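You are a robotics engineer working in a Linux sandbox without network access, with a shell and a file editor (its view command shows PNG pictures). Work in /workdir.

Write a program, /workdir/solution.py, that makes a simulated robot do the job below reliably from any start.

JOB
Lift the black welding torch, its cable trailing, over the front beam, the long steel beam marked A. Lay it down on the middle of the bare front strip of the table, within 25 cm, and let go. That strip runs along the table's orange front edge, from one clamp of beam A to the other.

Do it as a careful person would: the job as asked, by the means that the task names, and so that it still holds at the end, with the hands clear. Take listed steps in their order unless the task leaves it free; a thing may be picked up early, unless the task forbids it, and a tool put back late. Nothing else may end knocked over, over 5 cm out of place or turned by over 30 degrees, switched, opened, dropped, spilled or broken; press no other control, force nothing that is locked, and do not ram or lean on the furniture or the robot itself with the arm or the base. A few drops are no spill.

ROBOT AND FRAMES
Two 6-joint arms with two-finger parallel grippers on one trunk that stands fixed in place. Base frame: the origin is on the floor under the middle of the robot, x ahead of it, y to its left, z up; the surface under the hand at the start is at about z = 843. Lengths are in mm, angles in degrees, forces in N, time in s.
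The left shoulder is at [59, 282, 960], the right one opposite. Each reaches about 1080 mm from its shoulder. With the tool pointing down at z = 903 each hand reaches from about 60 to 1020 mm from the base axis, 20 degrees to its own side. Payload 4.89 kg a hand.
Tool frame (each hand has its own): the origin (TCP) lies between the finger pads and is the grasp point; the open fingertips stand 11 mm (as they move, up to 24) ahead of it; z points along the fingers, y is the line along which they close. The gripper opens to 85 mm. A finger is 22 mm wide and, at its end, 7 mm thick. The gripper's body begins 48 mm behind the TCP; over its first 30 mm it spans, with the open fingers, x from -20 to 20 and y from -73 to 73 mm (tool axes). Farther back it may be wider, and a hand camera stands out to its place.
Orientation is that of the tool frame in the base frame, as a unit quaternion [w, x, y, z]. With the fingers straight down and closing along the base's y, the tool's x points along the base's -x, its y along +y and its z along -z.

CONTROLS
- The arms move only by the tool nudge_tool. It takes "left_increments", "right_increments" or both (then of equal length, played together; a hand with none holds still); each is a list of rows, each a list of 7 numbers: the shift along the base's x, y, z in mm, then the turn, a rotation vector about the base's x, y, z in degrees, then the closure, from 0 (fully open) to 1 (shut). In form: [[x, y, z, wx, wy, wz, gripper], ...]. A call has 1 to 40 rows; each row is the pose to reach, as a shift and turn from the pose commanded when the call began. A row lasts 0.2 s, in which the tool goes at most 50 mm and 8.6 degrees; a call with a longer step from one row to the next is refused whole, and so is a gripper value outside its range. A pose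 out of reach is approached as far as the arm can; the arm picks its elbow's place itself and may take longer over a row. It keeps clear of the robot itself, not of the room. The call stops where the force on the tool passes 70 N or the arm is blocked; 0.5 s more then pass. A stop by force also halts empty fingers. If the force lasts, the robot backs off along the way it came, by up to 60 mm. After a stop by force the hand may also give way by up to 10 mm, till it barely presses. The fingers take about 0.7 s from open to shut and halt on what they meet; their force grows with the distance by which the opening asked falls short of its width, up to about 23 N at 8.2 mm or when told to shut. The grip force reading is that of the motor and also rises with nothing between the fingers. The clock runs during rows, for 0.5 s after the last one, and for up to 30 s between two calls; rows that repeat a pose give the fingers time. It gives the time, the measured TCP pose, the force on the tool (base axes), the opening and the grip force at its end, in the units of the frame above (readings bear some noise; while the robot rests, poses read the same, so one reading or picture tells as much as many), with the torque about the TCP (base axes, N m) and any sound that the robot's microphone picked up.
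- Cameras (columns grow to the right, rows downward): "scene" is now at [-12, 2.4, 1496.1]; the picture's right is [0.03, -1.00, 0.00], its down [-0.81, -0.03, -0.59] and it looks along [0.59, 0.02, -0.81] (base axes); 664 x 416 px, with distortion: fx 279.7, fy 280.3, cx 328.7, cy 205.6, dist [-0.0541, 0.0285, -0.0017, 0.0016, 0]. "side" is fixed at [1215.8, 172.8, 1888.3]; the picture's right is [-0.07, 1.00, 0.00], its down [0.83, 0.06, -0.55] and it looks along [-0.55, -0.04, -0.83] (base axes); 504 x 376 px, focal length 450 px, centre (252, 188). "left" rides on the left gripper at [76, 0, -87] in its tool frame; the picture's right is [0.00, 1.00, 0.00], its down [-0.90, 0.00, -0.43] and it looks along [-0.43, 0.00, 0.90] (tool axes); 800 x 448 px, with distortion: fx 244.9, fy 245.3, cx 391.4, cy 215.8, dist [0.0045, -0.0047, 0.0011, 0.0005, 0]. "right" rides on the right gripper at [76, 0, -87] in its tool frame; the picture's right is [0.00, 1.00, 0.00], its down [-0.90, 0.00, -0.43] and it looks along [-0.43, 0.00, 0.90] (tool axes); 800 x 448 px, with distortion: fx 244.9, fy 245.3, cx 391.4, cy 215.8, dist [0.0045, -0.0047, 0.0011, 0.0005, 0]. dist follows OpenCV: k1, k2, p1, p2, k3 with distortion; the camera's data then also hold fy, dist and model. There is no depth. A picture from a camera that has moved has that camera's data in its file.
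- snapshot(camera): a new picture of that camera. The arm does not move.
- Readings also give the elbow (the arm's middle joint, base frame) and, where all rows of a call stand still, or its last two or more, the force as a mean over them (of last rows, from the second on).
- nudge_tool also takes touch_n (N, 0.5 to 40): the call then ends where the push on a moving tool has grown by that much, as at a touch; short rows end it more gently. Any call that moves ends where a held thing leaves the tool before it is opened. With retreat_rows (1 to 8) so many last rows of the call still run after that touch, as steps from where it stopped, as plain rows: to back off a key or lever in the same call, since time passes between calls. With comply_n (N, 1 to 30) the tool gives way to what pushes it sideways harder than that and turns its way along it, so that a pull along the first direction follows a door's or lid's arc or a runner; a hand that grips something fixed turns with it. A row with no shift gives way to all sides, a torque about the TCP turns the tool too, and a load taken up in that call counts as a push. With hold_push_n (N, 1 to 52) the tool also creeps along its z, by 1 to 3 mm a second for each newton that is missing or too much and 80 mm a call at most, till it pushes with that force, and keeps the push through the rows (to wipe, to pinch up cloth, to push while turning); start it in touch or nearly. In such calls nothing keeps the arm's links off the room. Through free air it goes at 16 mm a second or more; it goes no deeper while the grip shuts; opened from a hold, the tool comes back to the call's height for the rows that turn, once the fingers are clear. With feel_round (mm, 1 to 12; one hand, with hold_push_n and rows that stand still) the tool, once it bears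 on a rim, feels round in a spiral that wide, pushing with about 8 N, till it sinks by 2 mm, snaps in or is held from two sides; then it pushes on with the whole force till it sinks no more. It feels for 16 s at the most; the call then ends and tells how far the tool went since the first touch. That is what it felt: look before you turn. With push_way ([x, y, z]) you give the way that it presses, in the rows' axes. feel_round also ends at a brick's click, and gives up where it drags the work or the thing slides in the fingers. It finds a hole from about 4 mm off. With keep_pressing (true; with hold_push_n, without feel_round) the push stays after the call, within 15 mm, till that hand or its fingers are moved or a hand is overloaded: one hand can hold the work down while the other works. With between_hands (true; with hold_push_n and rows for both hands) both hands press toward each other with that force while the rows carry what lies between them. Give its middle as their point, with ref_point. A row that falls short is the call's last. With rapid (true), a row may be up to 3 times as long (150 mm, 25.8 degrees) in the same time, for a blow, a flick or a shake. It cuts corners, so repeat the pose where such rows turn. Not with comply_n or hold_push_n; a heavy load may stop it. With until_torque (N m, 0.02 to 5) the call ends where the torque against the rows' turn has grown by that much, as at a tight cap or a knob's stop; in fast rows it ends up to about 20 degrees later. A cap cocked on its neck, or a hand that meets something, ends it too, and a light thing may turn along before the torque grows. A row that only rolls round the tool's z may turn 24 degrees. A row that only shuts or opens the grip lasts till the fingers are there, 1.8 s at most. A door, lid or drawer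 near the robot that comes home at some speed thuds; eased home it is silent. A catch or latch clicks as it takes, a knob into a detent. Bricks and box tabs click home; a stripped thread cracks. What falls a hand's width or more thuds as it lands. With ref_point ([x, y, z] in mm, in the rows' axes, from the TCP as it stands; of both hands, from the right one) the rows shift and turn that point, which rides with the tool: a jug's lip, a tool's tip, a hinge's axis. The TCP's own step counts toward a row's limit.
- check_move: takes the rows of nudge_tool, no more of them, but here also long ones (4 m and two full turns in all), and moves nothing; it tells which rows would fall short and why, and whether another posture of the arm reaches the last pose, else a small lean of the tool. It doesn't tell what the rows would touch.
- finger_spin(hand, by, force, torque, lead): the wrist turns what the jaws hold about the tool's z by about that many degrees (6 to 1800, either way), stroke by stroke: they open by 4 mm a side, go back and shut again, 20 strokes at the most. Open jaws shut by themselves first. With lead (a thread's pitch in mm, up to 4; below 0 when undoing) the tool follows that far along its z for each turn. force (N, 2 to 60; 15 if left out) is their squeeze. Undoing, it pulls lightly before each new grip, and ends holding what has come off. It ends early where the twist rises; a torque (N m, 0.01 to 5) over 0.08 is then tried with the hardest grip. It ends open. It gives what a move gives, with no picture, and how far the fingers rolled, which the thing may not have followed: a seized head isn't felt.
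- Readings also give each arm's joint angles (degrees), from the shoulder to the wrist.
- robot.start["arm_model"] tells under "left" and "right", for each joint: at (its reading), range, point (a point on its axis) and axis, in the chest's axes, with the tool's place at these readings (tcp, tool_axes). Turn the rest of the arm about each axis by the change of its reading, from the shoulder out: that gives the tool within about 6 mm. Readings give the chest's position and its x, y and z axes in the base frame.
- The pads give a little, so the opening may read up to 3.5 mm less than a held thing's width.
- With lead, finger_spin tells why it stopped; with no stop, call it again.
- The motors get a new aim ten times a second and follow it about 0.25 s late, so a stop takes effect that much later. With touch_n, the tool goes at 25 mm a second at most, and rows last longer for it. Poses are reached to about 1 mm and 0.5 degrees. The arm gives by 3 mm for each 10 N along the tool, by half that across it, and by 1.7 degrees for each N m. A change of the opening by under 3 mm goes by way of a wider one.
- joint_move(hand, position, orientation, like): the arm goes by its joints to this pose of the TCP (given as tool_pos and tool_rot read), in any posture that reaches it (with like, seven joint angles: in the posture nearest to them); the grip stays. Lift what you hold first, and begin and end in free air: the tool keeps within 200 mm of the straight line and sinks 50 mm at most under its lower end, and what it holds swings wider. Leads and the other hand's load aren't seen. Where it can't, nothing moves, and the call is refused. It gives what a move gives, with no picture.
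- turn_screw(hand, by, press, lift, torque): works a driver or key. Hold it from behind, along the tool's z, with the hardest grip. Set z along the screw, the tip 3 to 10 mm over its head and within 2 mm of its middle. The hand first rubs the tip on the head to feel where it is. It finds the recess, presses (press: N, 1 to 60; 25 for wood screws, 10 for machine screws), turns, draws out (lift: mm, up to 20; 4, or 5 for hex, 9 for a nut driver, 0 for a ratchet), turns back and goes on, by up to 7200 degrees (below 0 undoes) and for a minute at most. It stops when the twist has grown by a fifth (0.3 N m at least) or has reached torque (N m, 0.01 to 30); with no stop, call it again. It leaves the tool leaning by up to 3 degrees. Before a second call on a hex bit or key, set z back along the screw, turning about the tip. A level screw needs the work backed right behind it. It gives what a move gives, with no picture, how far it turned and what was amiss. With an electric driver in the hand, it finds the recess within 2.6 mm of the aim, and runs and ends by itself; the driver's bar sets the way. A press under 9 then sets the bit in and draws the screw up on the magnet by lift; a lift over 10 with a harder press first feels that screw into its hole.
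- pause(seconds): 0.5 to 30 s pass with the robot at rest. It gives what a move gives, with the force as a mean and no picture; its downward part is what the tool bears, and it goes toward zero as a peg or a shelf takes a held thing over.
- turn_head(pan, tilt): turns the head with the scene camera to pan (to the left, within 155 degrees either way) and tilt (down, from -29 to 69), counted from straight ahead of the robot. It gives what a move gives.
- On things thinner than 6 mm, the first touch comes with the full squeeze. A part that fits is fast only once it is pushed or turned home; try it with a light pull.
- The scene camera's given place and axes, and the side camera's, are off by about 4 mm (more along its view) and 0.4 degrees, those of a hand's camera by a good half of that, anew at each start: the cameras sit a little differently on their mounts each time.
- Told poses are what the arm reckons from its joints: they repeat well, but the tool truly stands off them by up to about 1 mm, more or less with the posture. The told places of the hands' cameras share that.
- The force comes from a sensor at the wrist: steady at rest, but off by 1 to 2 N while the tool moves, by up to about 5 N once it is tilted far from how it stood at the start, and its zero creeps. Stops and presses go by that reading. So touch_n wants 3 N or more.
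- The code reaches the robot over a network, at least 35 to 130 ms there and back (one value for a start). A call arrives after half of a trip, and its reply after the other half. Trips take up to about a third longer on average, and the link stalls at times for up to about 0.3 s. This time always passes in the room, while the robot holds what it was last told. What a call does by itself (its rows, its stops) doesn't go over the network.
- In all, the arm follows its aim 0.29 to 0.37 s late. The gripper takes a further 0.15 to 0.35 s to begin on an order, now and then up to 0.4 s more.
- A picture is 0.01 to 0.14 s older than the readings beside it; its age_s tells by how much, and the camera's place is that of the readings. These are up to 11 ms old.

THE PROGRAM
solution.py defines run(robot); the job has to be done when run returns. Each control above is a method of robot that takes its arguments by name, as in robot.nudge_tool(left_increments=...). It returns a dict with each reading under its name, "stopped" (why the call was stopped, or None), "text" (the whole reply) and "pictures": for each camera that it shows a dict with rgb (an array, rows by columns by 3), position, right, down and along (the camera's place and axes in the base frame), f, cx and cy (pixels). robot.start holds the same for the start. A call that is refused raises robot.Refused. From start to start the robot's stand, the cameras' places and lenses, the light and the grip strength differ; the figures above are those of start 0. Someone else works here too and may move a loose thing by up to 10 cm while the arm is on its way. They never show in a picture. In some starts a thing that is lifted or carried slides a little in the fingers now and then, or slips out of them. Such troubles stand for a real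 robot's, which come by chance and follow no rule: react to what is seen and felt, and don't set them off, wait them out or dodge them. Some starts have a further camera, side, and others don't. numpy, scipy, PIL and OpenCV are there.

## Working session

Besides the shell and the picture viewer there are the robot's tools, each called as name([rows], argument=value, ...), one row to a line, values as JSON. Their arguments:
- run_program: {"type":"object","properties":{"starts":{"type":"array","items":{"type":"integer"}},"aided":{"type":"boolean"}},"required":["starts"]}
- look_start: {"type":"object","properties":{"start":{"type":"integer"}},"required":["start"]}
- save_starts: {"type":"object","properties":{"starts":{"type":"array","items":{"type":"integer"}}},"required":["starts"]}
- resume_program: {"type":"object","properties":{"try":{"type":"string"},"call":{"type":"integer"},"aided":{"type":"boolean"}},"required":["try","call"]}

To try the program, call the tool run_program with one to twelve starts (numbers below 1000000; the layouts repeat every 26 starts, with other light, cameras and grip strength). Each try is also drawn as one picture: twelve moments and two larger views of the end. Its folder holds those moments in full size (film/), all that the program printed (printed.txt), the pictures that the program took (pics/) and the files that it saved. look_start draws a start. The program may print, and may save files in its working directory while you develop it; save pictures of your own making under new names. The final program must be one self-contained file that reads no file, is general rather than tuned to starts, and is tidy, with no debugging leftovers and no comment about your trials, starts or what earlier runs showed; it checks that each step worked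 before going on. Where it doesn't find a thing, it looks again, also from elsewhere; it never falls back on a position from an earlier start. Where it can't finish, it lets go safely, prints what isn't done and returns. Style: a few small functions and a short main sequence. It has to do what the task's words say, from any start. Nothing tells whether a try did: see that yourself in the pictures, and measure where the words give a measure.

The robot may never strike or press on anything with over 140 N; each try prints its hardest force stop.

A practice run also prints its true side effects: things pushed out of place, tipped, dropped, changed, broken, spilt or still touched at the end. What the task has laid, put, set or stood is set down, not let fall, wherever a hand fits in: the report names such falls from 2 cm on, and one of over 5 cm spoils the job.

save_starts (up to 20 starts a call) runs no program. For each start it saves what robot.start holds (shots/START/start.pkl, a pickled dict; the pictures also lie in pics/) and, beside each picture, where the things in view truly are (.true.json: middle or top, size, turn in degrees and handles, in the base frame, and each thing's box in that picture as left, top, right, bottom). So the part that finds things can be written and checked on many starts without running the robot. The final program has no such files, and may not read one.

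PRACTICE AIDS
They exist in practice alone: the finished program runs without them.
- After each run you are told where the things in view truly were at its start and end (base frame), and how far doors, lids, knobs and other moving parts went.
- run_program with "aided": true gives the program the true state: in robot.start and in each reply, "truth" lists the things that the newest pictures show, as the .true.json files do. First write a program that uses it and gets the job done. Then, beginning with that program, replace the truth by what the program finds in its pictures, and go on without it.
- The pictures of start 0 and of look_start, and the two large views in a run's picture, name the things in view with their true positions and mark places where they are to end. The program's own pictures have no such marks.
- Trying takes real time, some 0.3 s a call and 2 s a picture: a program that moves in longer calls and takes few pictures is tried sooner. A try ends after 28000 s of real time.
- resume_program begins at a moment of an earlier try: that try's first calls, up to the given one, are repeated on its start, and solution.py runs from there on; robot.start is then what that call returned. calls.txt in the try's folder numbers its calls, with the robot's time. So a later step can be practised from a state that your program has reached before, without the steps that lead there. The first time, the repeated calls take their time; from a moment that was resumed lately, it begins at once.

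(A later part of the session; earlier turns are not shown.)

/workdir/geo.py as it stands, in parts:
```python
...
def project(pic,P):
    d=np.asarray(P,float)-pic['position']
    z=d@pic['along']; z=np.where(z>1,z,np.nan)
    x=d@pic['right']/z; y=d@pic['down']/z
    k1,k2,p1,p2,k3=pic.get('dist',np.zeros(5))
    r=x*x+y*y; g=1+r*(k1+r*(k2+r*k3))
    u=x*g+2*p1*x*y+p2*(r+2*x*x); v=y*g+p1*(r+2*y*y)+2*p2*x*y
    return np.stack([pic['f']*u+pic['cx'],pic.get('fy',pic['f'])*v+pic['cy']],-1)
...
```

run_program(starts=[1,2,3,4,5,6,7,8,9,10,11,12], aided=true)

```text
start 1: the program ran to its end; ended at 35 s after 26 calls; force stops 0; side effects: none; picture: runs/004_start1/film.png
truly, at the start (base frame, mm): welding torch middle [724.0, 14.0, 865.0], turned -145.0 degrees; fixture table front strip top [418.0, 30.0, 843.0], turned -90.0 degrees; steel beam middle [575.0, 85.0, 888.0], turned -90.0 degrees; spattered gas nozzle middle [707.0, 200.0, 865.0], turned -145.0 degrees; torch trigger middle [721.0, -77.0, 865.0], turned to -0.0 degrees (shut 0.0, open 9.0)
truly, at the end (base frame, mm): welding torch middle [406.0, 17.0, 865.0], turned -143.0 degrees; fixture table front strip top [418.0, 30.0, 843.0], turned -90.0 degrees; torch trigger middle [407.0, -74.0, 865.0], turned to -0.0 degrees (shut 0.0, open 9.0); steel beam middle [575.0, 85.0, 888.0], turned -90.0 degrees; spattered gas nozzle middle [384.0, 203.0, 865.0], turned -143.0 degrees; front left clamp arm middle [530.0, 700.0, 951.0], turned to -0.4 degrees (shut -6.0, open 95.0); short square tube middle [740.0, 660.0, 878.0], turned -90.0 degrees; tee joint test piece middle [850.0, 500.0, 865.0], turned -87.0 degrees
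truly, parts that move: torch trigger turns from 0 (shut) to 9 (open) degrees: -0 at the start, -0 to -0 on the way, -0 at the end; front right clamp arm turns from -6 (shut) to 95 (open) degrees: -0.4 at the start, -0.4 to -0.4 on the way, -0.4 at the end; front left clamp arm turns from -6 (shut) to 95 (open) degrees: -0.4 at the start, -0.4 to -0.4 on the way, -0.4 at the end; back centre clamp arm turns from -6 (shut) to 95 (open) degrees: -0.4 at the start, -0.4 to -0.4 on the way, -0.4 at the end

start 2: the program ran to its end; ended at 34 s after 26 calls; force stops 0; side effects: none; picture: runs/004_start2/film.png
truly, at the start (base frame, mm): welding torch middle [724.0, 64.0, 865.0], turned -145.0 degrees; fixture table front strip top [418.0, 80.0, 843.0], turned -90.0 degrees; steel beam middle [575.0, 135.0, 888.0], turned -90.0 degrees; spattered gas nozzle middle [707.0, 250.0, 865.0], turned -145.0 degrees; torch trigger middle [721.0, -27.0, 865.0], turned to -0.0 degrees (shut 0.0, open 9.0); short square tube middle [780.0, -460.0, 878.0], turned -90.0 degrees; front right clamp arm middle [530.0, -630.0, 951.0], turned to -0.4 degrees (shut -6.0, open 95.0)
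truly, at the end (base frame, mm): welding torch middle [406.0, 67.0, 865.0], turned -143.0 degrees; fixture table front strip top [418.0, 80.0, 843.0], turned -90.0 degrees; torch trigger middle [407.0, -24.0, 865.0], turned to -0.0 degrees (shut 0.0, open 9.0); steel beam middle [575.0, 135.0, 888.0], turned -90.0 degrees; spattered gas nozzle middle [383.0, 252.0, 865.0], turned -143.0 degrees; front right clamp arm middle [530.0, -630.0, 951.0], turned to -0.4 degrees (shut -6.0, open 95.0); short square tube middle [780.0, -460.0, 878.0], turned -90.0 degrees; middle right clamp arm middle [780.0, -674.0, 949.0], turned to -0.7 degrees (shut -6.0, open 95.0)
truly, parts that move: torch trigger turns from 0 (shut) to 9 (open) degrees: -0 at the start, -0 to -0 on the way, -0 at the end; front right clamp arm turns from -6 (shut) to 95 (open) degrees: -0.4 at the start, -0.4 to -0.4 on the way, -0.4 at the end; front left clamp arm turns from -6 (shut) to 95 (open) degrees: -0.4 at the start, -0.4 to -0.4 on the way, -0.4 at the end; middle right clamp arm turns from -6 (shut) to 95 (open) degrees: -0.7 at the start, -0.7 to -0.7 on the way, -0.7 at the end; back centre clamp arm turns from -6 (shut) to 95 (open) degrees: -0.4 at the start, -0.4 to -0.4 on the way, -0.4 at the end

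start 3: the program ran to its end; ended at 37 s after 26 calls; force stops 0; side effects: none; picture: runs/004_start3/film.png
truly, at the start (base frame, mm): welding torch middle [774.0, 64.0, 865.0], turned -145.0 degrees; fixture table front strip top [468.0, 80.0, 843.0], turned -90.0 degrees; steel beam middle [625.0, 135.0, 888.0], turned -90.0 degrees; spattered gas nozzle middle [757.0, 250.0, 865.0], turned -145.0 degrees; torch trigger middle [771.0, -27.0, 865.0], turned to -0.0 degrees (shut 0.0, open 9.0)
truly, at the end (base frame, mm): welding torch middle [457.0, 68.0, 865.0], turned -144.0 degrees; fixture table front strip top [468.0, 80.0, 843.0], turned -90.0 degrees; torch trigger middle [456.0, -23.0, 865.0], turned to -0.0 degrees (shut 0.0, open 9.0); steel beam middle [625.0, 135.0, 888.0], turned -90.0 degrees; spattered gas nozzle middle [437.0, 254.0, 865.0], turned -144.0 degrees; front right clamp arm middle [580.0, -630.0, 951.0], turned to -0.4 degrees (shut -6.0, open 95.0); short square tube middle [830.0, -460.0, 878.0], turned -90.0 degrees; middle right clamp arm middle [830.0, -674.0, 949.0], turned to -0.7 degrees (shut -6.0, open 95.0)
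truly, parts that move: torch trigger turns from 0 (shut) to 9 (open) degrees: -0 at the start, -0 to -0 on the way, -0 at the end; front right clamp arm turns from -6 (shut) to 95 (open) degrees: -0.4 at the start, -0.4 to -0.4 on the way, -0.4 at the end; front left clamp arm turns from -6 (shut) to 95 (open) degrees: -0.4 at the start, -0.4 to -0.4 on the way, -0.4 at the end; middle right clamp arm turns from -6 (shut) to 95 (open) degrees: -0.7 at the start, -0.7 to -0.7 on the way, -0.7 at the end; back centre clamp arm turns from -6 (shut) to 95 (open) degrees: -0.4 at the start, -0.4 to -0.4 on the way, -0.4 at the end

start 4: the program ran to its end; ended at 33 s after 26 calls; force stops 0; side effects: none; picture: runs/004_start4/film.png
truly, at the start (base frame, mm): welding torch middle [724.0, 14.0, 865.0], turned -145.0 degrees; fixture table front strip top [418.0, 30.0, 843.0], turned -90.0 degrees; spattered gas nozzle middle [707.0, 200.0, 865.0], turned -145.0 degrees; steel beam middle [575.0, 85.0, 888.0], turned -90.0 degrees; torch trigger middle [721.0, -77.0, 865.0], turned to -0.0 degrees (shut 0.0, open 9.0); short square tube middle [780.0, -510.0, 878.0], turned -90.0 degrees; wire brush middle [865.0, 30.0, 863.0], turned -88.0 degrees; tee joint test piece middle [850.0, 500.0, 865.0], turned -87.0 degrees; back centre clamp arm middle [995.0, 120.0, 951.0], turned to -0.4 degrees (shut -6.0, open 95.0)
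truly, at the end (base frame, mm): welding torch middle [406.0, 14.0, 865.0], turned -144.0 degrees; fixture table front strip top [418.0, 30.0, 843.0], turned -90.0 degrees; torch trigger middle [406.0, -77.0, 865.0], turned to -0.0 degrees (shut 0.0, open 9.0); steel beam middle [575.0, 85.0, 888.0], turned -90.0 degrees; spattered gas nozzle middle [386.0, 200.0, 865.0], turned -144.0 degrees; front left clamp arm middle [530.0, 700.0, 951.0], turned to -0.4 degrees (shut -6.0, open 95.0); short square tube middle [740.0, 660.0, 878.0], turned -90.0 degrees; tee joint test piece middle [850.0, 500.0, 865.0], turned -87.0 degrees
truly, parts that move: torch trigger turns from 0 (shut) to 9 (open) degrees: -0 at the start, -0 to -0 on the way, -0 at the end; back centre clamp arm turns from -6 (shut) to 95 (open) degrees: -0.4 at the start, -0.4 to -0.4 on the way, -0.4 at the end; front right clamp arm turns from -6 (shut) to 95 (open) degrees: -0.4 at the start, -0.4 to -0.4 on the way, -0.4 at the end; front left clamp arm turns from -6 (shut) to 95 (open) degrees: -0.4 at the start, -0.4 to -0.4 on the way, -0.4 at the end

start 5: the program ran to its end; ended at 34 s after 26 calls; force stops 0; side effects: none; picture: runs/004_start5/film.png
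truly, at the start (base frame, mm): welding torch middle [724.0, 64.0, 865.0], turned -145.0 degrees; fixture table front strip top [418.0, 80.0, 843.0], turned -90.0 degrees; spattered gas nozzle middle [707.0, 250.0, 865.0], turned -145.0 degrees; steel beam middle [575.0, 135.0, 888.0], turned -90.0 degrees; tee joint test piece middle [850.0, 550.0, 865.0], turned -87.0 degrees; torch trigger middle [721.0, -27.0, 865.0], turned to -0.0 degrees (shut 0.0, open 9.0); front left clamp arm middle [530.0, 750.0, 951.0], turned to -0.4 degrees (shut -6.0, open 95.0); short square tube middle [740.0, 710.0, 878.0], turned -90.0 degrees; front right clamp arm middle [530.0, -630.0, 951.0], turned to -0.4 degrees (shut -6.0, open 95.0); short square tube middle [780.0, -460.0, 878.0], turned -90.0 degrees
truly, at the end (base frame, mm): welding torch middle [406.0, 68.0, 865.0], turned -144.0 degrees; fixture table front strip top [418.0, 80.0, 843.0], turned -90.0 degrees; torch trigger middle [405.0, -24.0, 865.0], turned to -0.0 degrees (shut 0.0, open 9.0); steel beam middle [575.0, 135.0, 888.0], turned -90.0 degrees; spattered gas nozzle middle [386.0, 253.0, 865.0], turned -144.0 degrees; front right clamp arm middle [530.0, -630.0, 951.0], turned to -0.4 degrees (shut -6.0, open 95.0); short square tube middle [780.0, -460.0, 878.0], turned -90.0 degrees; middle right clamp arm middle [780.0, -674.0, 949.0], turned to -0.7 degrees (shut -6.0, open 95.0)
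truly, parts that move: torch trigger turns from 0 (shut) to 9 (open) degrees: -0 at the start, -0 to -0 on the way, -0 at the end; front left clamp arm turns from -6 (shut) to 95 (open) degrees: -0.4 at the start, -0.4 to -0.4 on the way, -0.4 at the end; front right clamp arm turns from -6 (shut) to 95 (open) degrees: -0.4 at the start, -0.4 to -0.4 on the way, -0.4 at the end; middle right clamp arm turns from -6 (shut) to 95 (open) degrees: -0.7 at the start, -0.7 to -0.7 on the way, -0.7 at the end; back centre clamp arm turns from -6 (shut) to 95 (open) degrees: -0.4 at the start, -0.4 to -0.4 on the way, -0.4 at the end

start 6: the program ran to its end; ended at 35 s after 26 calls; force stops 0; side effects: none; picture: runs/004_start6/film.png
truly, at the start (base frame, mm): welding torch middle [774.0, 64.0, 865.0], turned -145.0 degrees; fixture table front strip top [468.0, 80.0, 843.0], turned -90.0 degrees; steel beam middle [625.0, 135.0, 888.0], turned -90.0 degrees; short square tube middle [830.0, -460.0, 878.0], turned -90.0 degrees; front right clamp arm middle [580.0, -630.0, 951.0], turned to -0.4 degrees (shut -6.0, open 95.0); torch trigger middle [771.0, -27.0, 865.0], turned to -0.0 degrees (shut 0.0, open 9.0); spattered gas nozzle middle [757.0, 250.0, 865.0], turned -145.0 degrees; middle right clamp arm middle [830.0, -674.0, 949.0], turned to -0.7 degrees (shut -6.0, open 95.0)
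truly, at the end (base frame, mm): welding torch middle [457.0, 67.0, 865.0], turned -144.0 degrees; fixture table front strip top [468.0, 80.0, 843.0], turned -90.0 degrees; torch trigger middle [457.0, -24.0, 865.0], turned to -0.0 degrees (shut 0.0, open 9.0); steel beam middle [625.0, 135.0, 888.0], turned -90.0 degrees; spattered gas nozzle middle [436.0, 253.0, 865.0], turned -144.0 degrees; front right clamp arm middle [580.0, -630.0, 951.0], turned to -0.4 degrees (shut -6.0, open 95.0); short square tube middle [830.0, -460.0, 878.0], turned -90.0 degrees; middle right clamp arm middle [830.0, -674.0, 949.0], turned to -0.7 degrees (shut -6.0, open 95.0)
truly, parts that move: front right clamp arm turns from -6 (shut) to 95 (open) degrees: -0.4 at the start, -0.4 to -0.4 on the way, -0.4 at the end; torch trigger turns from 0 (shut) to 9 (open) degrees: -0 at the start, -0 to -0 on the way, -0 at the end; middle right clamp arm turns from -6 (shut) to 95 (open) degrees: -0.7 at the start, -0.7 to -0.7 on the way, -0.7 at the end; front left clamp arm turns from -6 (shut) to 95 (open) degrees: -0.4 at the start, -0.4 to -0.4 on the way, -0.4 at the end; back centre clamp arm turns from -6 (shut) to 95 (open) degrees: -0.4 at the start, -0.4 to -0.4 on the way, -0.4 at the end

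start 7: the program ran to its end; ended at 35 s after 26 calls; force stops 0; side effects: none; picture: runs/004_start7/film.png
truly, at the start (base frame, mm): welding torch middle [724.0, 14.0, 865.0], turned -145.0 degrees; fixture table front strip top [418.0, 30.0, 843.0], turned -90.0 degrees; steel beam middle [575.0, 85.0, 888.0], turned -90.0 degrees; torch trigger middle [721.0, -77.0, 865.0], turned to -0.0 degrees (shut 0.0, open 9.0); spattered gas nozzle middle [707.0, 200.0, 865.0], turned -145.0 degrees
truly, at the end (base frame, mm): welding torch middle [407.0, 17.0, 865.0], turned -144.0 degrees; fixture table front strip top [418.0, 30.0, 843.0], turned -90.0 degrees; torch trigger middle [406.0, -74.0, 865.0], turned to -0.0 degrees (shut 0.0, open 9.0); steel beam middle [575.0, 85.0, 888.0], turned -90.0 degrees; spattered gas nozzle middle [387.0, 203.0, 865.0], turned -144.0 degrees; front left clamp arm middle [530.0, 700.0, 951.0], turned to -0.4 degrees (shut -6.0, open 95.0); short square tube middle [740.0, 660.0, 878.0], turned -90.0 degrees; tee joint test piece middle [850.0, 500.0, 865.0], turned -87.0 degrees
truly, parts that move: torch trigger turns from 0 (shut) to 9 (open) degrees: -0 at the start, -0 to -0 on the way, -0 at the end; front right clamp arm turns from -6 (shut) to 95 (open) degrees: -0.4 at the start, -0.4 to -0.4 on the way, -0.4 at the end; front left clamp arm turns from -6 (shut) to 95 (open) degrees: -0.4 at the start, -0.4 to -0.4 on the way, -0.4 at the end; back centre clamp arm turns from -6 (shut) to 95 (open) degrees: -0.4 at the start, -0.4 to -0.4 on the way, -0.4 at the end

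start 8: the program ran to its end; ended at 34 s after 26 calls; force stops 0; side effects: none; picture: runs/004_start8/film.png
truly, at the start (base frame, mm): welding torch middle [724.0, 64.0, 865.0], turned -145.0 degrees; fixture table front strip top [418.0, 80.0, 843.0], turned -90.0 degrees; spattered gas nozzle middle [707.0, 250.0, 865.0], turned -145.0 degrees; steel beam middle [575.0, 135.0, 888.0], turned -90.0 degrees; torch trigger middle [721.0, -27.0, 865.0], turned to -0.0 degrees (shut 0.0, open 9.0); tee joint test piece middle [850.0, 550.0, 865.0], turned -87.0 degrees; back centre clamp arm middle [995.0, 170.0, 951.0], turned to -0.4 degrees (shut -6.0, open 95.0); wire brush middle [865.0, 80.0, 863.0], turned -88.0 degrees; short square tube middle [780.0, -460.0, 878.0], turned -90.0 degrees; front right clamp arm middle [530.0, -630.0, 951.0], turned to -0.4 degrees (shut -6.0, open 95.0); steel beam middle [950.0, 80.0, 888.0], turned -90.0 degrees; short square tube middle [740.0, 710.0, 878.0], turned -90.0 degrees
truly, at the end (base frame, mm): welding torch middle [406.0, 66.0, 865.0], turned -143.0 degrees; fixture table front strip top [418.0, 80.0, 843.0], turned -90.0 degrees; torch trigger middle [406.0, -25.0, 865.0], turned to -0.0 degrees (shut 0.0, open 9.0); steel beam middle [575.0, 135.0, 888.0], turned -90.0 degrees; spattered gas nozzle middle [383.0, 252.0, 865.0], turned -143.0 degrees; front right clamp arm middle [530.0, -630.0, 951.0], turned to -0.4 degrees (shut -6.0, open 95.0); short square tube middle [780.0, -460.0, 878.0], turned -90.0 degrees; middle right clamp arm middle [780.0, -674.0, 949.0], turned to -0.7 degrees (shut -6.0, open 95.0)
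truly, parts that move: torch trigger turns from 0 (shut) to 9 (open) degrees: -0 at the start, -0 to -0 on the way, -0 at the end; back centre clamp arm turns from -6 (shut) to 95 (open) degrees: -0.4 at the start, -0.4 to -0.4 on the way, -0.4 at the end; front right clamp arm turns from -6 (shut) to 95 (open) degrees: -0.4 at the start, -0.4 to -0.4 on the way, -0.4 at the end; front left clamp arm turns from -6 (shut) to 95 (open) degrees: -0.4 at the start, -0.4 to -0.4 on the way, -0.4 at the end; middle right clamp arm turns from -6 (shut) to 95 (open) degrees: -0.7 at the start, -0.7 to -0.7 on the way, -0.7 at the end

start 9: the program ran to its end; ended at 33 s after 26 calls; force stops 0; side effects: none; picture: runs/004_start9/film.png
truly, at the start (base frame, mm): welding torch middle [774.0, 64.0, 865.0], turned -145.0 degrees; fixture table front strip top [468.0, 80.0, 843.0], turned -90.0 degrees; steel beam middle [625.0, 135.0, 888.0], turned -90.0 degrees; spattered gas nozzle middle [757.0, 250.0, 865.0], turned -145.0 degrees; torch trigger middle [771.0, -27.0, 865.0], turned to -0.0 degrees (shut 0.0, open 9.0)
truly, at the end (base frame, mm): welding torch middle [456.0, 67.0, 865.0], turned -144.0 degrees; fixture table front strip top [468.0, 80.0, 843.0], turned -90.0 degrees; torch trigger middle [456.0, -24.0, 865.0], turned to -0.0 degrees (shut 0.0, open 9.0); steel beam middle [625.0, 135.0, 888.0], turned -90.0 degrees; spattered gas nozzle middle [434.0, 253.0, 865.0], turned -144.0 degrees; front right clamp arm middle [580.0, -630.0, 951.0], turned to -0.4 degrees (shut -6.0, open 95.0); short square tube middle [830.0, -460.0, 878.0], turned -90.0 degrees; middle right clamp arm middle [830.0, -674.0, 949.0],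 turned to -0.7 degrees (shut -6.0, open 95.0)
truly, parts that move: torch trigger turns from 0 (shut) to 9 (open) degrees: -0 at the start, -0 to -0 on the way, -0 at the end; front right clamp arm turns from -6 (shut) to 95 (open) degrees: -0.4 at the start, -0.4 to -0.4 on the way, -0.4 at the end; front left clamp arm turns from -6 (shut) to 95 (open) degrees: -0.4 at the start, -0.4 to -0.4 on the way, -0.4 at the end; middle right clamp arm turns from -6 (shut) to 95 (open) degrees: -0.7 at the start, -0.7 to -0.7 on the way, -0.7 at the end; back centre clamp arm turns from -6 (shut) to 95 (open) degrees: -0.4 at the start, -0.4 to -0.4 on the way, -0.4 at the end

start 10: the program ran to its end; ended at 35 s after 26 calls; force stops 0; side effects: none; picture: runs/004_start10/film.png
truly, at the start (base frame, mm): welding torch middle [724.0, 14.0, 865.0], turned -145.0 degrees; fixture table front strip top [418.0, 30.0, 843.0], turned -90.0 degrees; torch trigger middle [721.0, -77.0, 865.0], turned to -0.0 degrees (shut 0.0, open 9.0); steel beam middle [575.0, 85.0, 888.0], turned -90.0 degrees; spattered gas nozzle middle [707.0, 200.0, 865.0], turned -145.0 degrees; wire brush middle [865.0, 30.0, 863.0], turned -88.0 degrees; short square tube middle [780.0, -510.0, 878.0], turned -90.0 degrees; steel beam middle [950.0, 30.0, 888.0], turned -90.0 degrees
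truly, at the end (base frame, mm): welding torch middle [406.0, 18.0, 865.0], turned -144.0 degrees; fixture table front strip top [418.0, 30.0, 843.0], turned -90.0 degrees; torch trigger middle [405.0, -73.0, 865.0], turned to -0.0 degrees (shut 0.0, open 9.0); steel beam middle [575.0, 85.0, 888.0], turned -90.0 degrees; spattered gas nozzle middle [387.0, 204.0, 865.0], turned -144.0 degrees; front left clamp arm middle [530.0, 700.0, 951.0], turned to -0.4 degrees (shut -6.0, open 95.0); short square tube middle [740.0, 660.0, 878.0], turned -90.0 degrees; tee joint test piece middle [850.0, 500.0, 865.0], turned -87.0 degrees
truly, parts that move: torch trigger turns from 0 (shut) to 9 (open) degrees: -0 at the start, -0 to -0 on the way, -0 at the end; front left clamp arm turns from -6 (shut) to 95 (open) degrees: -0.4 at the start, -0.4 to -0.4 on the way, -0.4 at the end; front right clamp arm turns from -6 (shut) to 95 (open) degrees: -0.4 at the start, -0.4 to -0.4 on the way, -0.4 at the end; back centre clamp arm turns from -6 (shut) to 95 (open) degrees: -0.4 at the start, -0.4 to -0.4 on the way, -0.4 at the end

start 11: the program ran to its end; ended at 49 s after 41 calls; force stops 0; side effects: none; picture: runs/004_start11/film.png
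truly, at the start (base frame, mm): welding torch middle [724.0, 64.0, 865.0], turned -145.0 degrees; fixture table front strip top [418.0, 80.0, 843.0], turned -90.0 degrees; steel beam middle [575.0, 135.0, 888.0], turned -90.0 degrees; spattered gas nozzle middle [707.0, 250.0, 865.0], turned -145.0 degrees; torch trigger middle [721.0, -27.0, 865.0], turned to -0.0 degrees (shut 0.0, open 9.0); wire brush middle [865.0, 80.0, 863.0], turned -88.0 degrees; short square tube middle [780.0, -460.0, 878.0], turned -90.0 degrees; back centre clamp arm middle [995.0, 170.0, 951.0], turned to -0.4 degrees (shut -6.0, open 95.0); front right clamp arm middle [530.0, -630.0, 951.0], turned to -0.4 degrees (shut -6.0, open 95.0)
truly, at the end (base frame, mm): welding torch middle [405.0, 65.0, 865.0], turned -139.0 degrees; fixture table front strip top [418.0, 80.0, 843.0], turned -90.0 degrees; torch trigger middle [412.0, -26.0, 865.0], turned to -0.0 degrees (shut 0.0, open 9.0); steel beam middle [575.0, 135.0, 888.0], turned -90.0 degrees; spattered gas nozzle middle [371.0, 248.0, 864.0], turned -139.0 degrees; front right clamp arm middle [530.0, -630.0, 951.0], turned to -0.4 degrees (shut -6.0, open 95.0); short square tube middle [780.0, -460.0, 878.0], turned -90.0 degrees; middle right clamp arm middle [780.0, -674.0, 949.0], turned to -0.7 degrees (shut -6.0, open 95.0)
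truly, parts that move: torch trigger turns from 0 (shut) to 9 (open) degrees: -0 at the start, -0 to -0 on the way, -0 at the end; back centre clamp arm turns from -6 (shut) to 95 (open) degrees: -0.4 at the start, -0.4 to -0.4 on the way, -0.4 at the end; front right clamp arm turns from -6 (shut) to 95 (open) degrees: -0.4 at the start, -0.4 to -0.4 on the way, -0.4 at the end; front left clamp arm turns from -6 (shut) to 95 (open) degrees: -0.4 at the start, -0.4 to -0.4 on the way, -0.4 at the end; middle right clamp arm turns from -6 (shut) to 95 (open) degrees: -0.7 at the start, -0.7 to -0.7 on the way, -0.7 at the end

start 12: the program ran to its end; ended at 36 s after 26 calls; force stops 0; side effects: none; picture: runs/004_start12/film.png
truly, at the start (base frame, mm): welding torch middle [774.0, 64.0, 865.0], turned -145.0 degrees; fixture table front strip top [468.0, 80.0, 843.0], turned -90.0 degrees; spattered gas nozzle middle [757.0, 250.0, 865.0], turned -145.0 degrees; steel beam middle [625.0, 135.0, 888.0], turned -90.0 degrees; tee joint test piece middle [900.0, 550.0, 865.0], turned -87.0 degrees; torch trigger middle [771.0, -27.0, 865.0], turned to -0.0 degrees (shut 0.0, open 9.0); short square tube middle [790.0, 710.0, 879.0], turned -90.0 degrees; front left clamp arm middle [580.0, 750.0, 951.0], turned to -0.4 degrees (shut -6.0, open 95.0); back centre clamp arm middle [1045.0, 170.0, 951.0], turned to -0.4 degrees (shut -6.0, open 95.0); wire brush middle [915.0, 80.0, 863.0], turned -88.0 degrees
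truly, at the end (base frame, mm): welding torch middle [457.0, 68.0, 865.0], turned -143.0 degrees; fixture table front strip top [468.0, 80.0, 843.0], turned -90.0 degrees; torch trigger middle [457.0, -23.0, 865.0], turned to -0.0 degrees (shut 0.0, open 9.0); steel beam middle [625.0, 135.0, 888.0], turned -90.0 degrees; spattered gas nozzle middle [435.0, 253.0, 865.0], turned -143.0 degrees; front right clamp arm middle [580.0, -630.0, 951.0], turned to -0.4 degrees (shut -6.0, open 95.0); short square tube middle [830.0, -460.0, 878.0], turned -90.0 degrees; middle right clamp arm middle [830.0, -674.0, 949.0], turned to -0.7 degrees (shut -6.0, open 95.0)
truly, parts that move: torch trigger turns from 0 (shut) to 9 (open) degrees: -0 at the start, -0 to -0 on the way, -0 at the end; front left clamp arm turns from -6 (shut) to 95 (open) degrees: -0.4 at the start, -0.4 to -0.4 on the way, -0.4 at the end; back centre clamp arm turns from -6 (shut) to 95 (open) degrees: -0.4 at the start, -0.4 to -0.4 on the way, -0.4 at the end; front right clamp arm turns from -6 (shut) to 95 (open) degrees: -0.4 at the start, -0.4 to -0.4 on the way, -0.4 at the end; middle right clamp arm turns from -6 (shut) to 95 (open) degrees: -0.7 at the start, -0.7 to -0.7 on the way, -0.7 at the end
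```

```bash
cd /workdir; cut -c1-330 runs/004_start11/log.txt; for s in 1 2 3 4 5 6 7 8 9 10 12; do echo $s; sed -n 16,17p runs/004_start$s/log.txt | cut -c1-150; done
```

```text
    left [724.0, 64.0, 865.0] -145.0 90 [[750.0, -38.0, 865.0]] None
    scene [724.0, 64.0, 865.0] -145.0 90 [[750.0, -38.0, 865.0]] None
    right [724.0, 64.0, 865.0] -145.0 90 [[750.0, -38.0, 865.0]] None
6.5 left None [[749.7, 35.6, 974.3], [0.2, 0.1, 0.0], [-0.02, 0.03, 0.01], 85.1, 0.1] {}
    left [724.0, 64.0, 865.0] -145.0 90 [[750.0, -38.0, 865.0]] [0.0, 0.0, 1.0]
7.7 left None [[750.5, 36.9, 910.7], [0.4, -0.5, 0.3], [0.09, 0.06, 0.0], 85.1, 0.0] {}
10.2 left None [[750.2, 36.0, 868.6], [0.0, 0.0, 0.5], [0.0, -0.01, 0.01], 85.1, 0.2] {}
    left [724.0, 64.0, 865.0] -145.0 90 [[750.0, -38.0, 865.0]] [0.0, 0.0, 1.0]
12.4 left None [[750.4, 35.9, 869.1], [-0.8, 0.4, 0.5], [-0.03, -0.06, 0.04], 44.2, 29.0] {}
14.3 left None [[749.9, 36.4, 889.5], [0.8, -0.1, -9.7], [0.17, 0.02, 0.11], 44.2, 28.9] {}
    left [723.0, 65.0, 885.0] -145.0 90 [[750.0, -38.0, 885.0]] [0.0, 0.0, 1.0]
17.1 left stopped in row 10 (left hand): the held thing left the tool; the commanded pose is now the measured one [[749.9, 35.3, 980.7], [0.2, -0.2, -0.2], [0.04, 0.01, 0.0], 0.0, 22.2] {'heard': 'thud'}
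    left [744.0, 76.0, 865.0] -140.0 90 [[778.0, -24.0, 865.0]] [0.0, 0.0, 1.0]
18.9 left None [[749.9, 35.3, 981.1], [-0.1, -0.2, -0.4], [0.03, -0.04, 0.01], 85.1, 0.1] {}
20.0 left None [[749.7, 35.4, 1009.8], [0.1, -0.3, -0.3], [0.05, 0.0, 0.0], 85.1, 0.1] {}
    left [744.0, 76.0, 865.0] -140.0 90 [[778.0, -24.0, 865.0]] [0.0, 0.0, 1.0]
    right [744.0, 76.0, 865.0] -140.0 90 [[778.0, -24.0, 865.0]] [0.0, 0.0, 1.0]
    scene [744.0, 76.0, 865.0] -140.0 90 [[778.0, -24.0, 865.0]] [0.0, 0.0, 1.0]
21.4 left None [[771.9, 49.6, 974.7], [-0.3, -0.1, -0.1], [0.03, -0.05, 0.01], 85.1, 0.1] {}
    left [744.0, 76.0, 865.0] -140.0 90 [[778.0, -24.0, 865.0]] [0.0, 0.0, 1.0]
22.5 left None [[771.5, 49.5, 910.3], [0.2, -0.5, 0.2], [0.08, 0.04, 0.02], 85.1, 0.1] {}
25.1 left None [[771.8, 49.5, 868.7], [0.5, -0.4, 0.4], [0.07, 0.05, 0.01], 85.1, 0.1] {}
    left [744.0, 76.0, 865.0] -140.0 90 [[778.0, -24.0, 865.0]] [0.0, 0.0, 1.0]
27.4 left None [[771.8, 50.7, 869.2], [4.3, -0.6, -0.1], [0.07, 0.12, 0.02], 44.2, 28.9] {}
29.3 left None [[770.9, 49.1, 889.5], [0.6, 0.0, -9.2], [0.11, 0.0, 0.08], 44.2, 29.0] {}
    left [742.0, 74.0, 886.0] -140.0 90 [[778.0, -26.0, 885.0]] [0.0, 0.0, 1.0]
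32.1 left None [[771.7, 49.9, 979.7], [1.8, -0.1, -10.9], [0.36, 0.09, 0.35], 44.2, 28.5] {}
    left [743.0, 75.0, 976.0] -140.0 90 [[779.0, -25.0, 976.0]] [0.01, 0.0, 1.0]
35.7 left None [[602.9, 45.3, 980.1], [3.0, -0.2, -10.6], [0.39, 0.06, 0.65], 44.2, 28.4] {}
    left [574.0, 70.0, 976.0] -140.0 90 [[610.0, -30.0, 976.0]] [0.0, 0.0, 1.0]
39.3 left None [[433.0, 39.8, 980.7], [2.8, -0.3, -10.4], [0.36, 0.13, 0.49], 44.2, 28.3] {}
    left [405.0, 65.0, 976.0] -141.0 90 [[439.0, -35.0, 977.0]] [0.0, 0.01, 1.0]
41.9 left None [[432.7, 39.3, 900.3], [3.2, 0.0, -8.2], [-0.15, -0.03, 0.6], 44.2, 29.0] {}
    left [404.0, 64.0, 894.0] -140.0 89 [[439.0, -36.0, 892.0]] [0.0, -0.02, 1.0]
44.6 left stopped in row 11 (left hand): the force on the tool changed by as much as was asked; the commanded pose now lies on the row's line, as far along as the tool got [[433.7, 40.3, 872.4], [1.5, -0.4, -8.3], [-0.11, 0.0, 0.21], 44.2, 29.1] {}
46.4 left None [[432.9, 40.2, 872.3], [-0.1, -0.2, 0.5], [0.04, -0.02, 0.01], 85.1, 0.0] {}
49.1 left None [[434.0, 40.3, 1009.6], [0.2, -0.1, -0.5], [0.01, 0.03, 0.0], 85.1, 0.0] {}
    left [405.0, 65.0, 865.0] -139.0 90 [[442.0, -35.0, 865.0]] [0.0, 0.0, 1.0]
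    right [405.0, 65.0, 865.0] -139.0 90 [[442.0, -35.0, 865.0]] [0.0, 0.0, 1.0]
    scene [405.0, 65.0, 865.0] -139.0 90 [[442.0, -35.0, 865.0]] [0.0, 0.0, 1.0]
1
24.7 right None [[432.7, -10.5, 980.5], [1.9, -0.4, -10.7], [0.35, -0.06, 0.57], 44.1, 42.6] {}
    right [406.0, 18.0, 977.0] -145.0 90 [[433.0, -85.0, 977.0]] [0.0, 0.0, 1.0]
2
23.6 left None [[433.0, 40.4, 980.5], [3.2, 0.2, -11.5], [0.25, 0.13, 0.5], 44.0, 26.1] {}
    left [407.0, 68.0, 977.0] -145.0 90 [[433.0, -34.0, 976.0]] [0.0, 0.0, 1.0]
3
25.8 left None [[483.5, 40.0, 980.5], [2.4, -0.1, -10.7], [0.27, 0.02, 0.54], 44.1, 21.9] {}
    left [457.0, 68.0, 977.0] -145.0 89 [[483.0, -35.0, 974.0]] [-0.01, -0.03, 1.0]
4
24.0 right None [[433.0, -9.2, 979.8], [2.5, 0.4, -10.0], [0.17, -0.09, 0.51], 43.9, 23.4] {}
    right [406.0, 15.0, 976.0] -145.0 80 [[434.0, -85.0, 953.0]] [-0.01, -0.22, 0.98]
5
23.8 left None [[432.8, 39.8, 979.9], [2.3, 0.0, -10.3], [0.26, -0.03, 0.56], 44.1, 25.5] {}
    left [407.0, 67.0, 977.0] -145.0 88 [[433.0, -36.0, 972.0]] [-0.01, -0.05, 1.0]
6
24.8 left None [[483.7, 40.4, 980.2], [2.3, 0.0, -10.4], [0.28, 0.02, 0.51], 43.9, 31.6] {}
    left [458.0, 68.0, 976.0] -145.0 90 [[484.0, -35.0, 976.0]] [0.0, 0.0, 1.0]
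7
24.4 right None [[432.5, -9.6, 980.1], [2.3, 0.0, -10.8], [0.26, -0.01, 0.56], 44.1, 36.1] {}
    right [406.0, 18.0, 976.0] -145.0 90 [[433.0, -84.0, 976.0]] [-0.01, 0.0, 1.0]
8
24.4 left None [[433.3, 40.0, 980.3], [2.1, -0.7, -10.0], [0.37, 0.0, 0.49], 44.0, 43.6] {}
    left [407.0, 68.0, 976.0] -145.0 90 [[433.0, -35.0, 976.0]] [0.01, 0.0, 1.0]
9
23.6 left None [[483.1, 40.5, 979.7], [2.3, 0.0, -9.7], [0.28, 0.0, 0.5], 44.0, 38.8] {}
    left [457.0, 68.0, 973.0] -145.0 89 [[483.0, -34.0, 970.0]] [-0.01, -0.03, 1.0]
10
24.4 right None [[432.7, -9.7, 980.3], [3.0, -0.4, -10.8], [0.32, 0.04, 0.53], 44.0, 25.8] {}
    right [406.0, 17.0, 977.0] -145.0 86 [[433.0, -85.0, 968.0]] [-0.01, -0.1, 1.0]
12
25.2 left None [[482.6, 40.1, 980.5], [2.8, -0.9, -11.2], [0.42, 0.07, 0.55], 43.9, 37.7] {}
    left [456.0, 69.0, 977.0] -145.0 90 [[483.0, -34.0, 977.0]] [0.0, 0.0, 1.0]
```

```bash
cd /workdir; python3 -c "
import pickle,cv2,numpy as np
rows=[]
for s in (1,3,11):
  o=pickle.load(open(f'runs/004_start{s}/out.pkl','rb'))
  ims=[list(r['pictures'].values())[0]['rgb'][:,:,::-1] for r in o]
  rows.append(np.hstack([ims[2],ims[0]]))
cv2.imwrite('v/a.png',np.vstack(rows))"
```

```text
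(no output)
```

View /workdir/v/a.png

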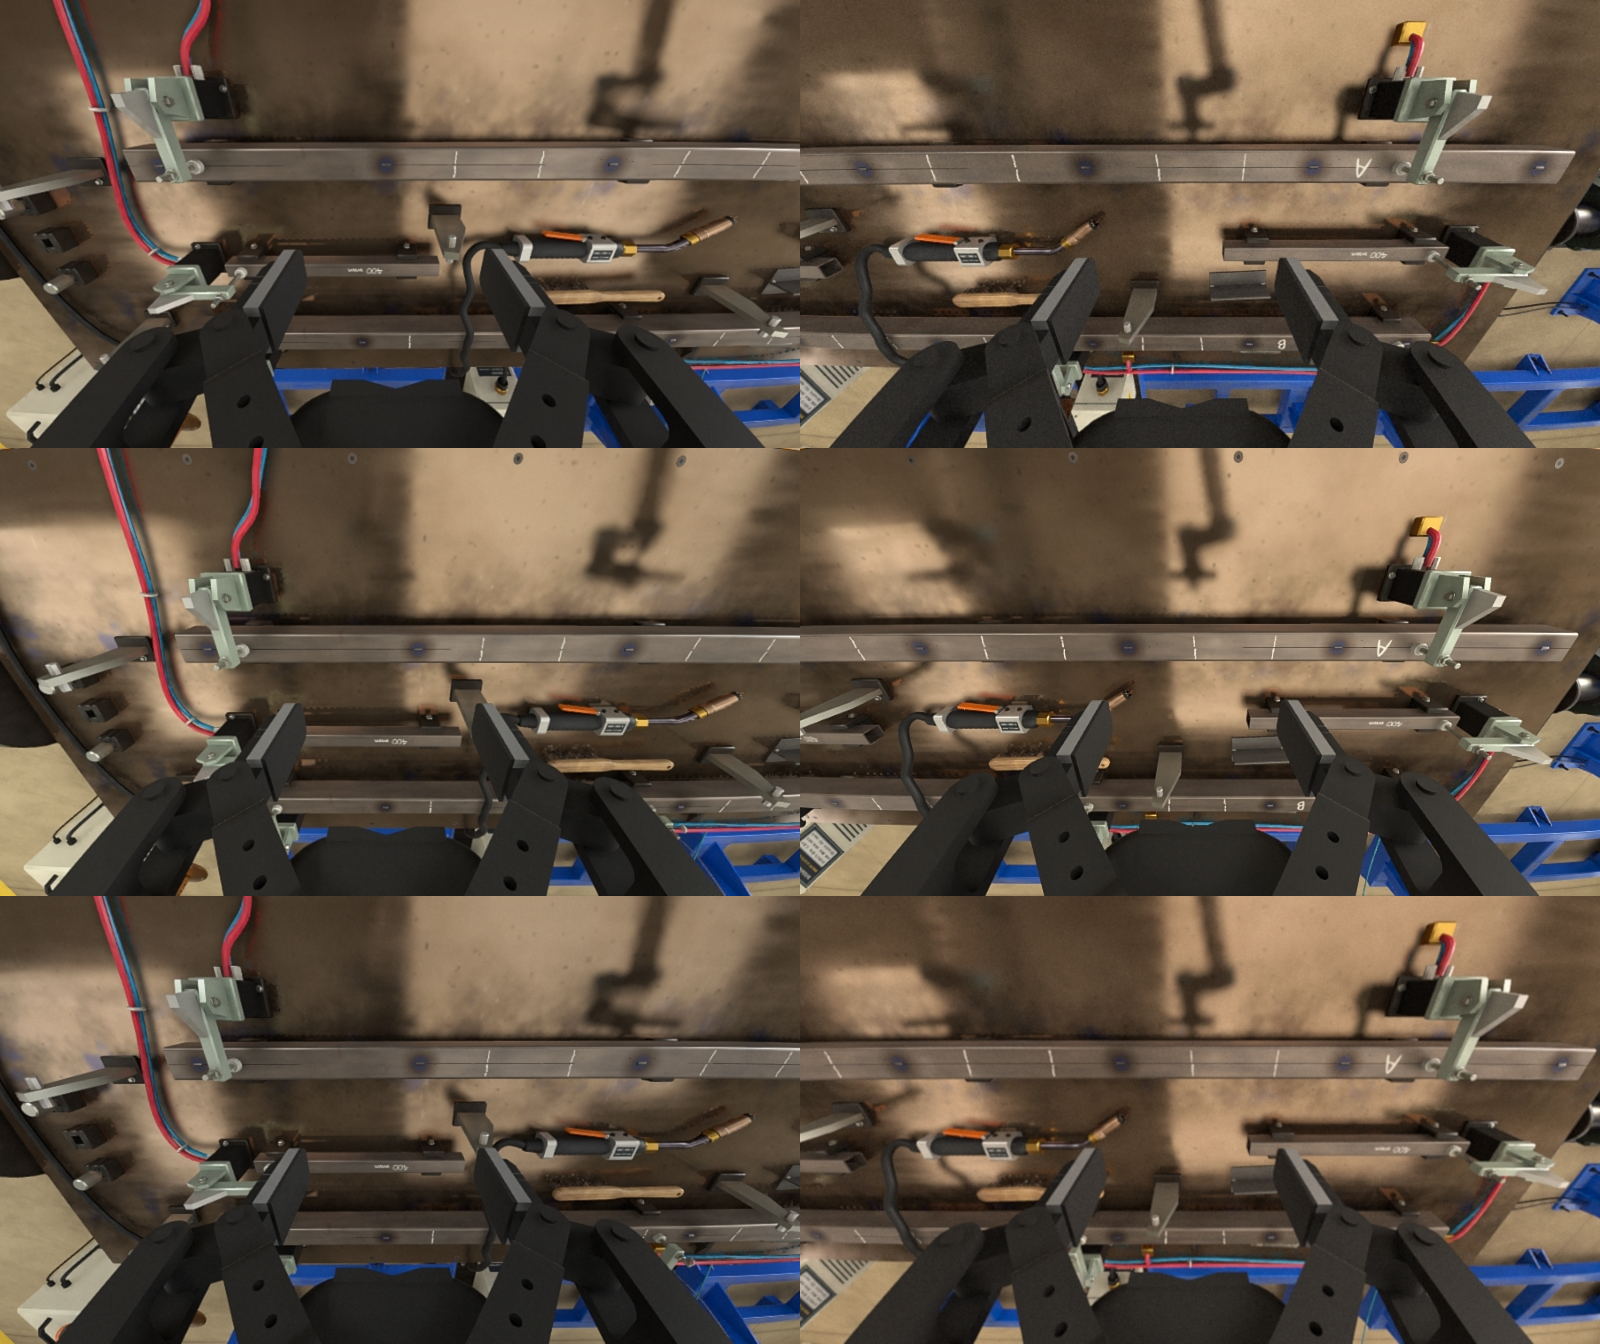

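```bash
cd /workdir; cat > data.py <<'E'
import pickle,glob,numpy as np
def load(run):
    o=pickle.load(open(f'runs/{run}/out.pkl','rb')); res=[]
    for r in o:
        (c,p),=r['pictures'].items()
        res.append((c,p,{t['name']:t for t in r['truth']},r.get('state')))
    return res
def tpose(T):
    t=T['welding torch']; a=np.radians(t['yaw']+235); u=np.array([np.cos(a),np.sin(a),0]); v=np.array([-u[1],u[0],0])
    return np.array(t['handles'][0])+78*u,np.column_stack([u,v,[0,0,1]])
E
python3 -c "
from data import *;from geo import *
pts={'trig':(-67,29.5,0),'nut':(64,0,0),'ring':(181,21,0),'nozz':(210,43,0),'handle':(-70,0,0),'collar':(-139,0,10),'table':(100,70,-22),'brush':(40,-115,10)}
for s in (1,2,3,5,6,9,12):
    L=load(f'004_start{s}')
    for i in (0,1,2,3):
        c,p,T,_=L[i]; o,R=tpose(T); h=cv2.cvtColor(cv2.GaussianBlur(p['rgb'],(0,0),.7),cv2.COLOR_RGB2HSV)
        out=[]
        for k,q in pts.items():
            u,v=project(p,o+R@q).round().astype(int)
            if 0<=v<h.shape[0] and 0<=u<h.shape[1]: out.append(k+' %d,%d,%d'%tuple(h[v,u]))
        print(s,c[:2],' '.join(out))
L=load('004_start3')
rows=[]
for i in (0,2,3):
    p=L[i][1]; h=cv2.cvtColor(cv2.GaussianBlur(p['rgb'],(0,0),.8),cv2.COLOR_RGB2HSV)
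    g=h.copy(); g[...,0]=np.clip(h[...,0].astype(int)*5,0,179); g[...,1]=255; g[...,2]=np.clip((h[...,1].astype(int)-80)*2.5,0,255)*(h[...,2]>50)
    rows.append(np.hstack([p['rgb'],cv2.cvtColor(g,cv2.COLOR_HSV2RGB)])[:380])
cv2.imwrite('v/a.png',np.vstack(rows)[:,:,::-1])
"
```

```text
1 le trig 11,224,170 nut 4,36,100 ring 13,107,160 nozz 13,111,136 handle 30,10,52 collar 15,10,53 table 15,111,85 brush 16,114,183
1 sc trig 11,236,171 nut 18,196,139 ring 19,149,194 nozz 13,105,180 handle 9,34,52 collar 18,43,167 table 15,115,84 brush 15,117,179
1 ri trig 11,180,190 nut 20,137,140 ring 18,139,119 nozz 14,96,178 handle 15,8,61 collar 22,20,192 table 16,82,177 brush 15,108,161
1 ri trig 11,218,215 nut 20,165,198 ring 20,160,151 nozz 14,89,197 handle 20,14,55 table 15,94,92 brush 16,98,172
2 le trig 11,224,200 nut 14,92,111 ring 14,107,181 nozz 13,109,152 handle 20,12,65 collar 10,14,53 table 15,105,85 brush 16,104,96
2 sc trig 12,223,173 nut 21,158,157 ring 22,116,204 nozz 17,70,190 handle 90,9,54 collar 34,14,145 table 17,88,78 brush 17,102,165
2 ri trig 12,204,199 nut 22,123,193 ring 20,155,153 nozz 14,94,149 handle 120,4,59 collar 30,13,182 table 16,87,91 brush 16,104,170
2 le trig 11,217,188 nut 20,160,213 ring 20,160,164 nozz 13,91,188 handle 30,10,49 table 15,86,178 brush 15,101,161
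3 le trig 12,236,187 nut 21,127,211 ring 17,30,60 nozz 13,105,162 handle 23,18,57 collar 21,30,162 table 15,111,76 brush 21,39,46
3 sc trig 12,226,151 nut 18,204,105 ring 15,121,192 nozz 14,87,202 handle 9,65,51 collar 17,34,186 table 14,105,78 brush 15,113,180
3 ri trig 12,223,157 nut 21,146,202 ring 20,174,141 nozz 14,97,147 handle 30,5,54 collar 26,21,190 table 17,105,78 brush 17,106,164
3 le trig 11,212,215 nut 20,175,195 ring 20,168,162 nozz 14,92,227 handle 24,23,56 table 15,91,202 brush 16,106,180
5 le trig 12,209,166 nut 13,134,63 ring 13,102,167 nozz 13,113,144 handle 10,16,49 collar 30,5,48 table 15,103,77 brush 16,109,182
5 sc trig 12,223,185 nut 20,209,106 ring 23,121,185 nozz 14,94,157 handle 0,17,46 collar 21,18,186 table 15,94,84 brush 16,101,189
5 ri trig 12,206,150 nut 22,148,198 ring 21,166,141 nozz 16,89,143 handle 90,13,57 collar 48,13,191 table 18,82,90 brush 18,97,158
5 le trig 11,207,229 nut 20,156,224 ring 9,71,61 nozz 12,110,134 handle 23,16,65 table 15,88,211 brush 16,99,204
6 le trig 11,200,167 nut 21,132,155 ring 17,40,58 nozz 14,98,127 handle 100,16,49 collar 30,10,148 table 16,98,60 brush 105,9,56
6 sc trig 12,221,141 nut 18,217,87 ring 16,117,148 nozz 13,87,178 handle 11,127,44 collar 17,29,156 table 14,98,68 brush 15,110,141
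6 ri trig 11,189,169 nut 20,151,210 ring 20,155,183 nozz 14,90,195 handle 15,8,61 collar 20,22,177 table 17,106,70 brush 15,111,143
6 le trig 11,218,117 nut 20,173,146 ring 9,33,107 nozz 14,80,166 handle 60,5,47 table 16,79,161 brush 16,93,145
9 le trig 13,222,160 nut 19,129,87 ring 15,79,155 nozz 14,88,134 handle 110,15,50 collar 98,22,47 table 18,81,69 brush 100,14,113
9 sc trig 12,221,114 nut 20,203,88 ring 16,116,141 nozz 13,100,138 handle 8,60,34 collar 20,21,146 table 15,72,71 brush 16,107,140
9 ri trig 11,207,181 nut 20,63,117 ring 18,157,91 nozz 13,107,131 handle 20,13,58 collar 23,25,135 table 15,88,145 brush 16,103,176
9 le trig 11,205,195 nut 22,153,178 ring 21,141,103 nozz 14,80,141 handle 90,14,53 table 18,70,185 brush 18,79,171
12 le trig 11,228,190 nut 18,147,151 ring 13,91,146 nozz 12,118,143 handle 10,27,56 collar 10,44,70 table 15,120,72 brush 11,30,119
12 sc trig 12,220,166 nut 20,178,126 ring 20,108,182 nozz 16,64,190 handle 10,36,43 collar 43,12,155 table 15,73,70 brush 17,96,156
12 ri trig 11,211,192 nut 19,146,187 ring 19,167,151 nozz 13,97,161 handle 165,9,58 collar 17,23,179 table 15,107,74 brush 15,111,161
12 le trig 11,217,160 nut 18,183,166 ring 11,67,107 nozz 13,103,184 handle 17,33,54 table 14,99,180 brush 14,112,169
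```

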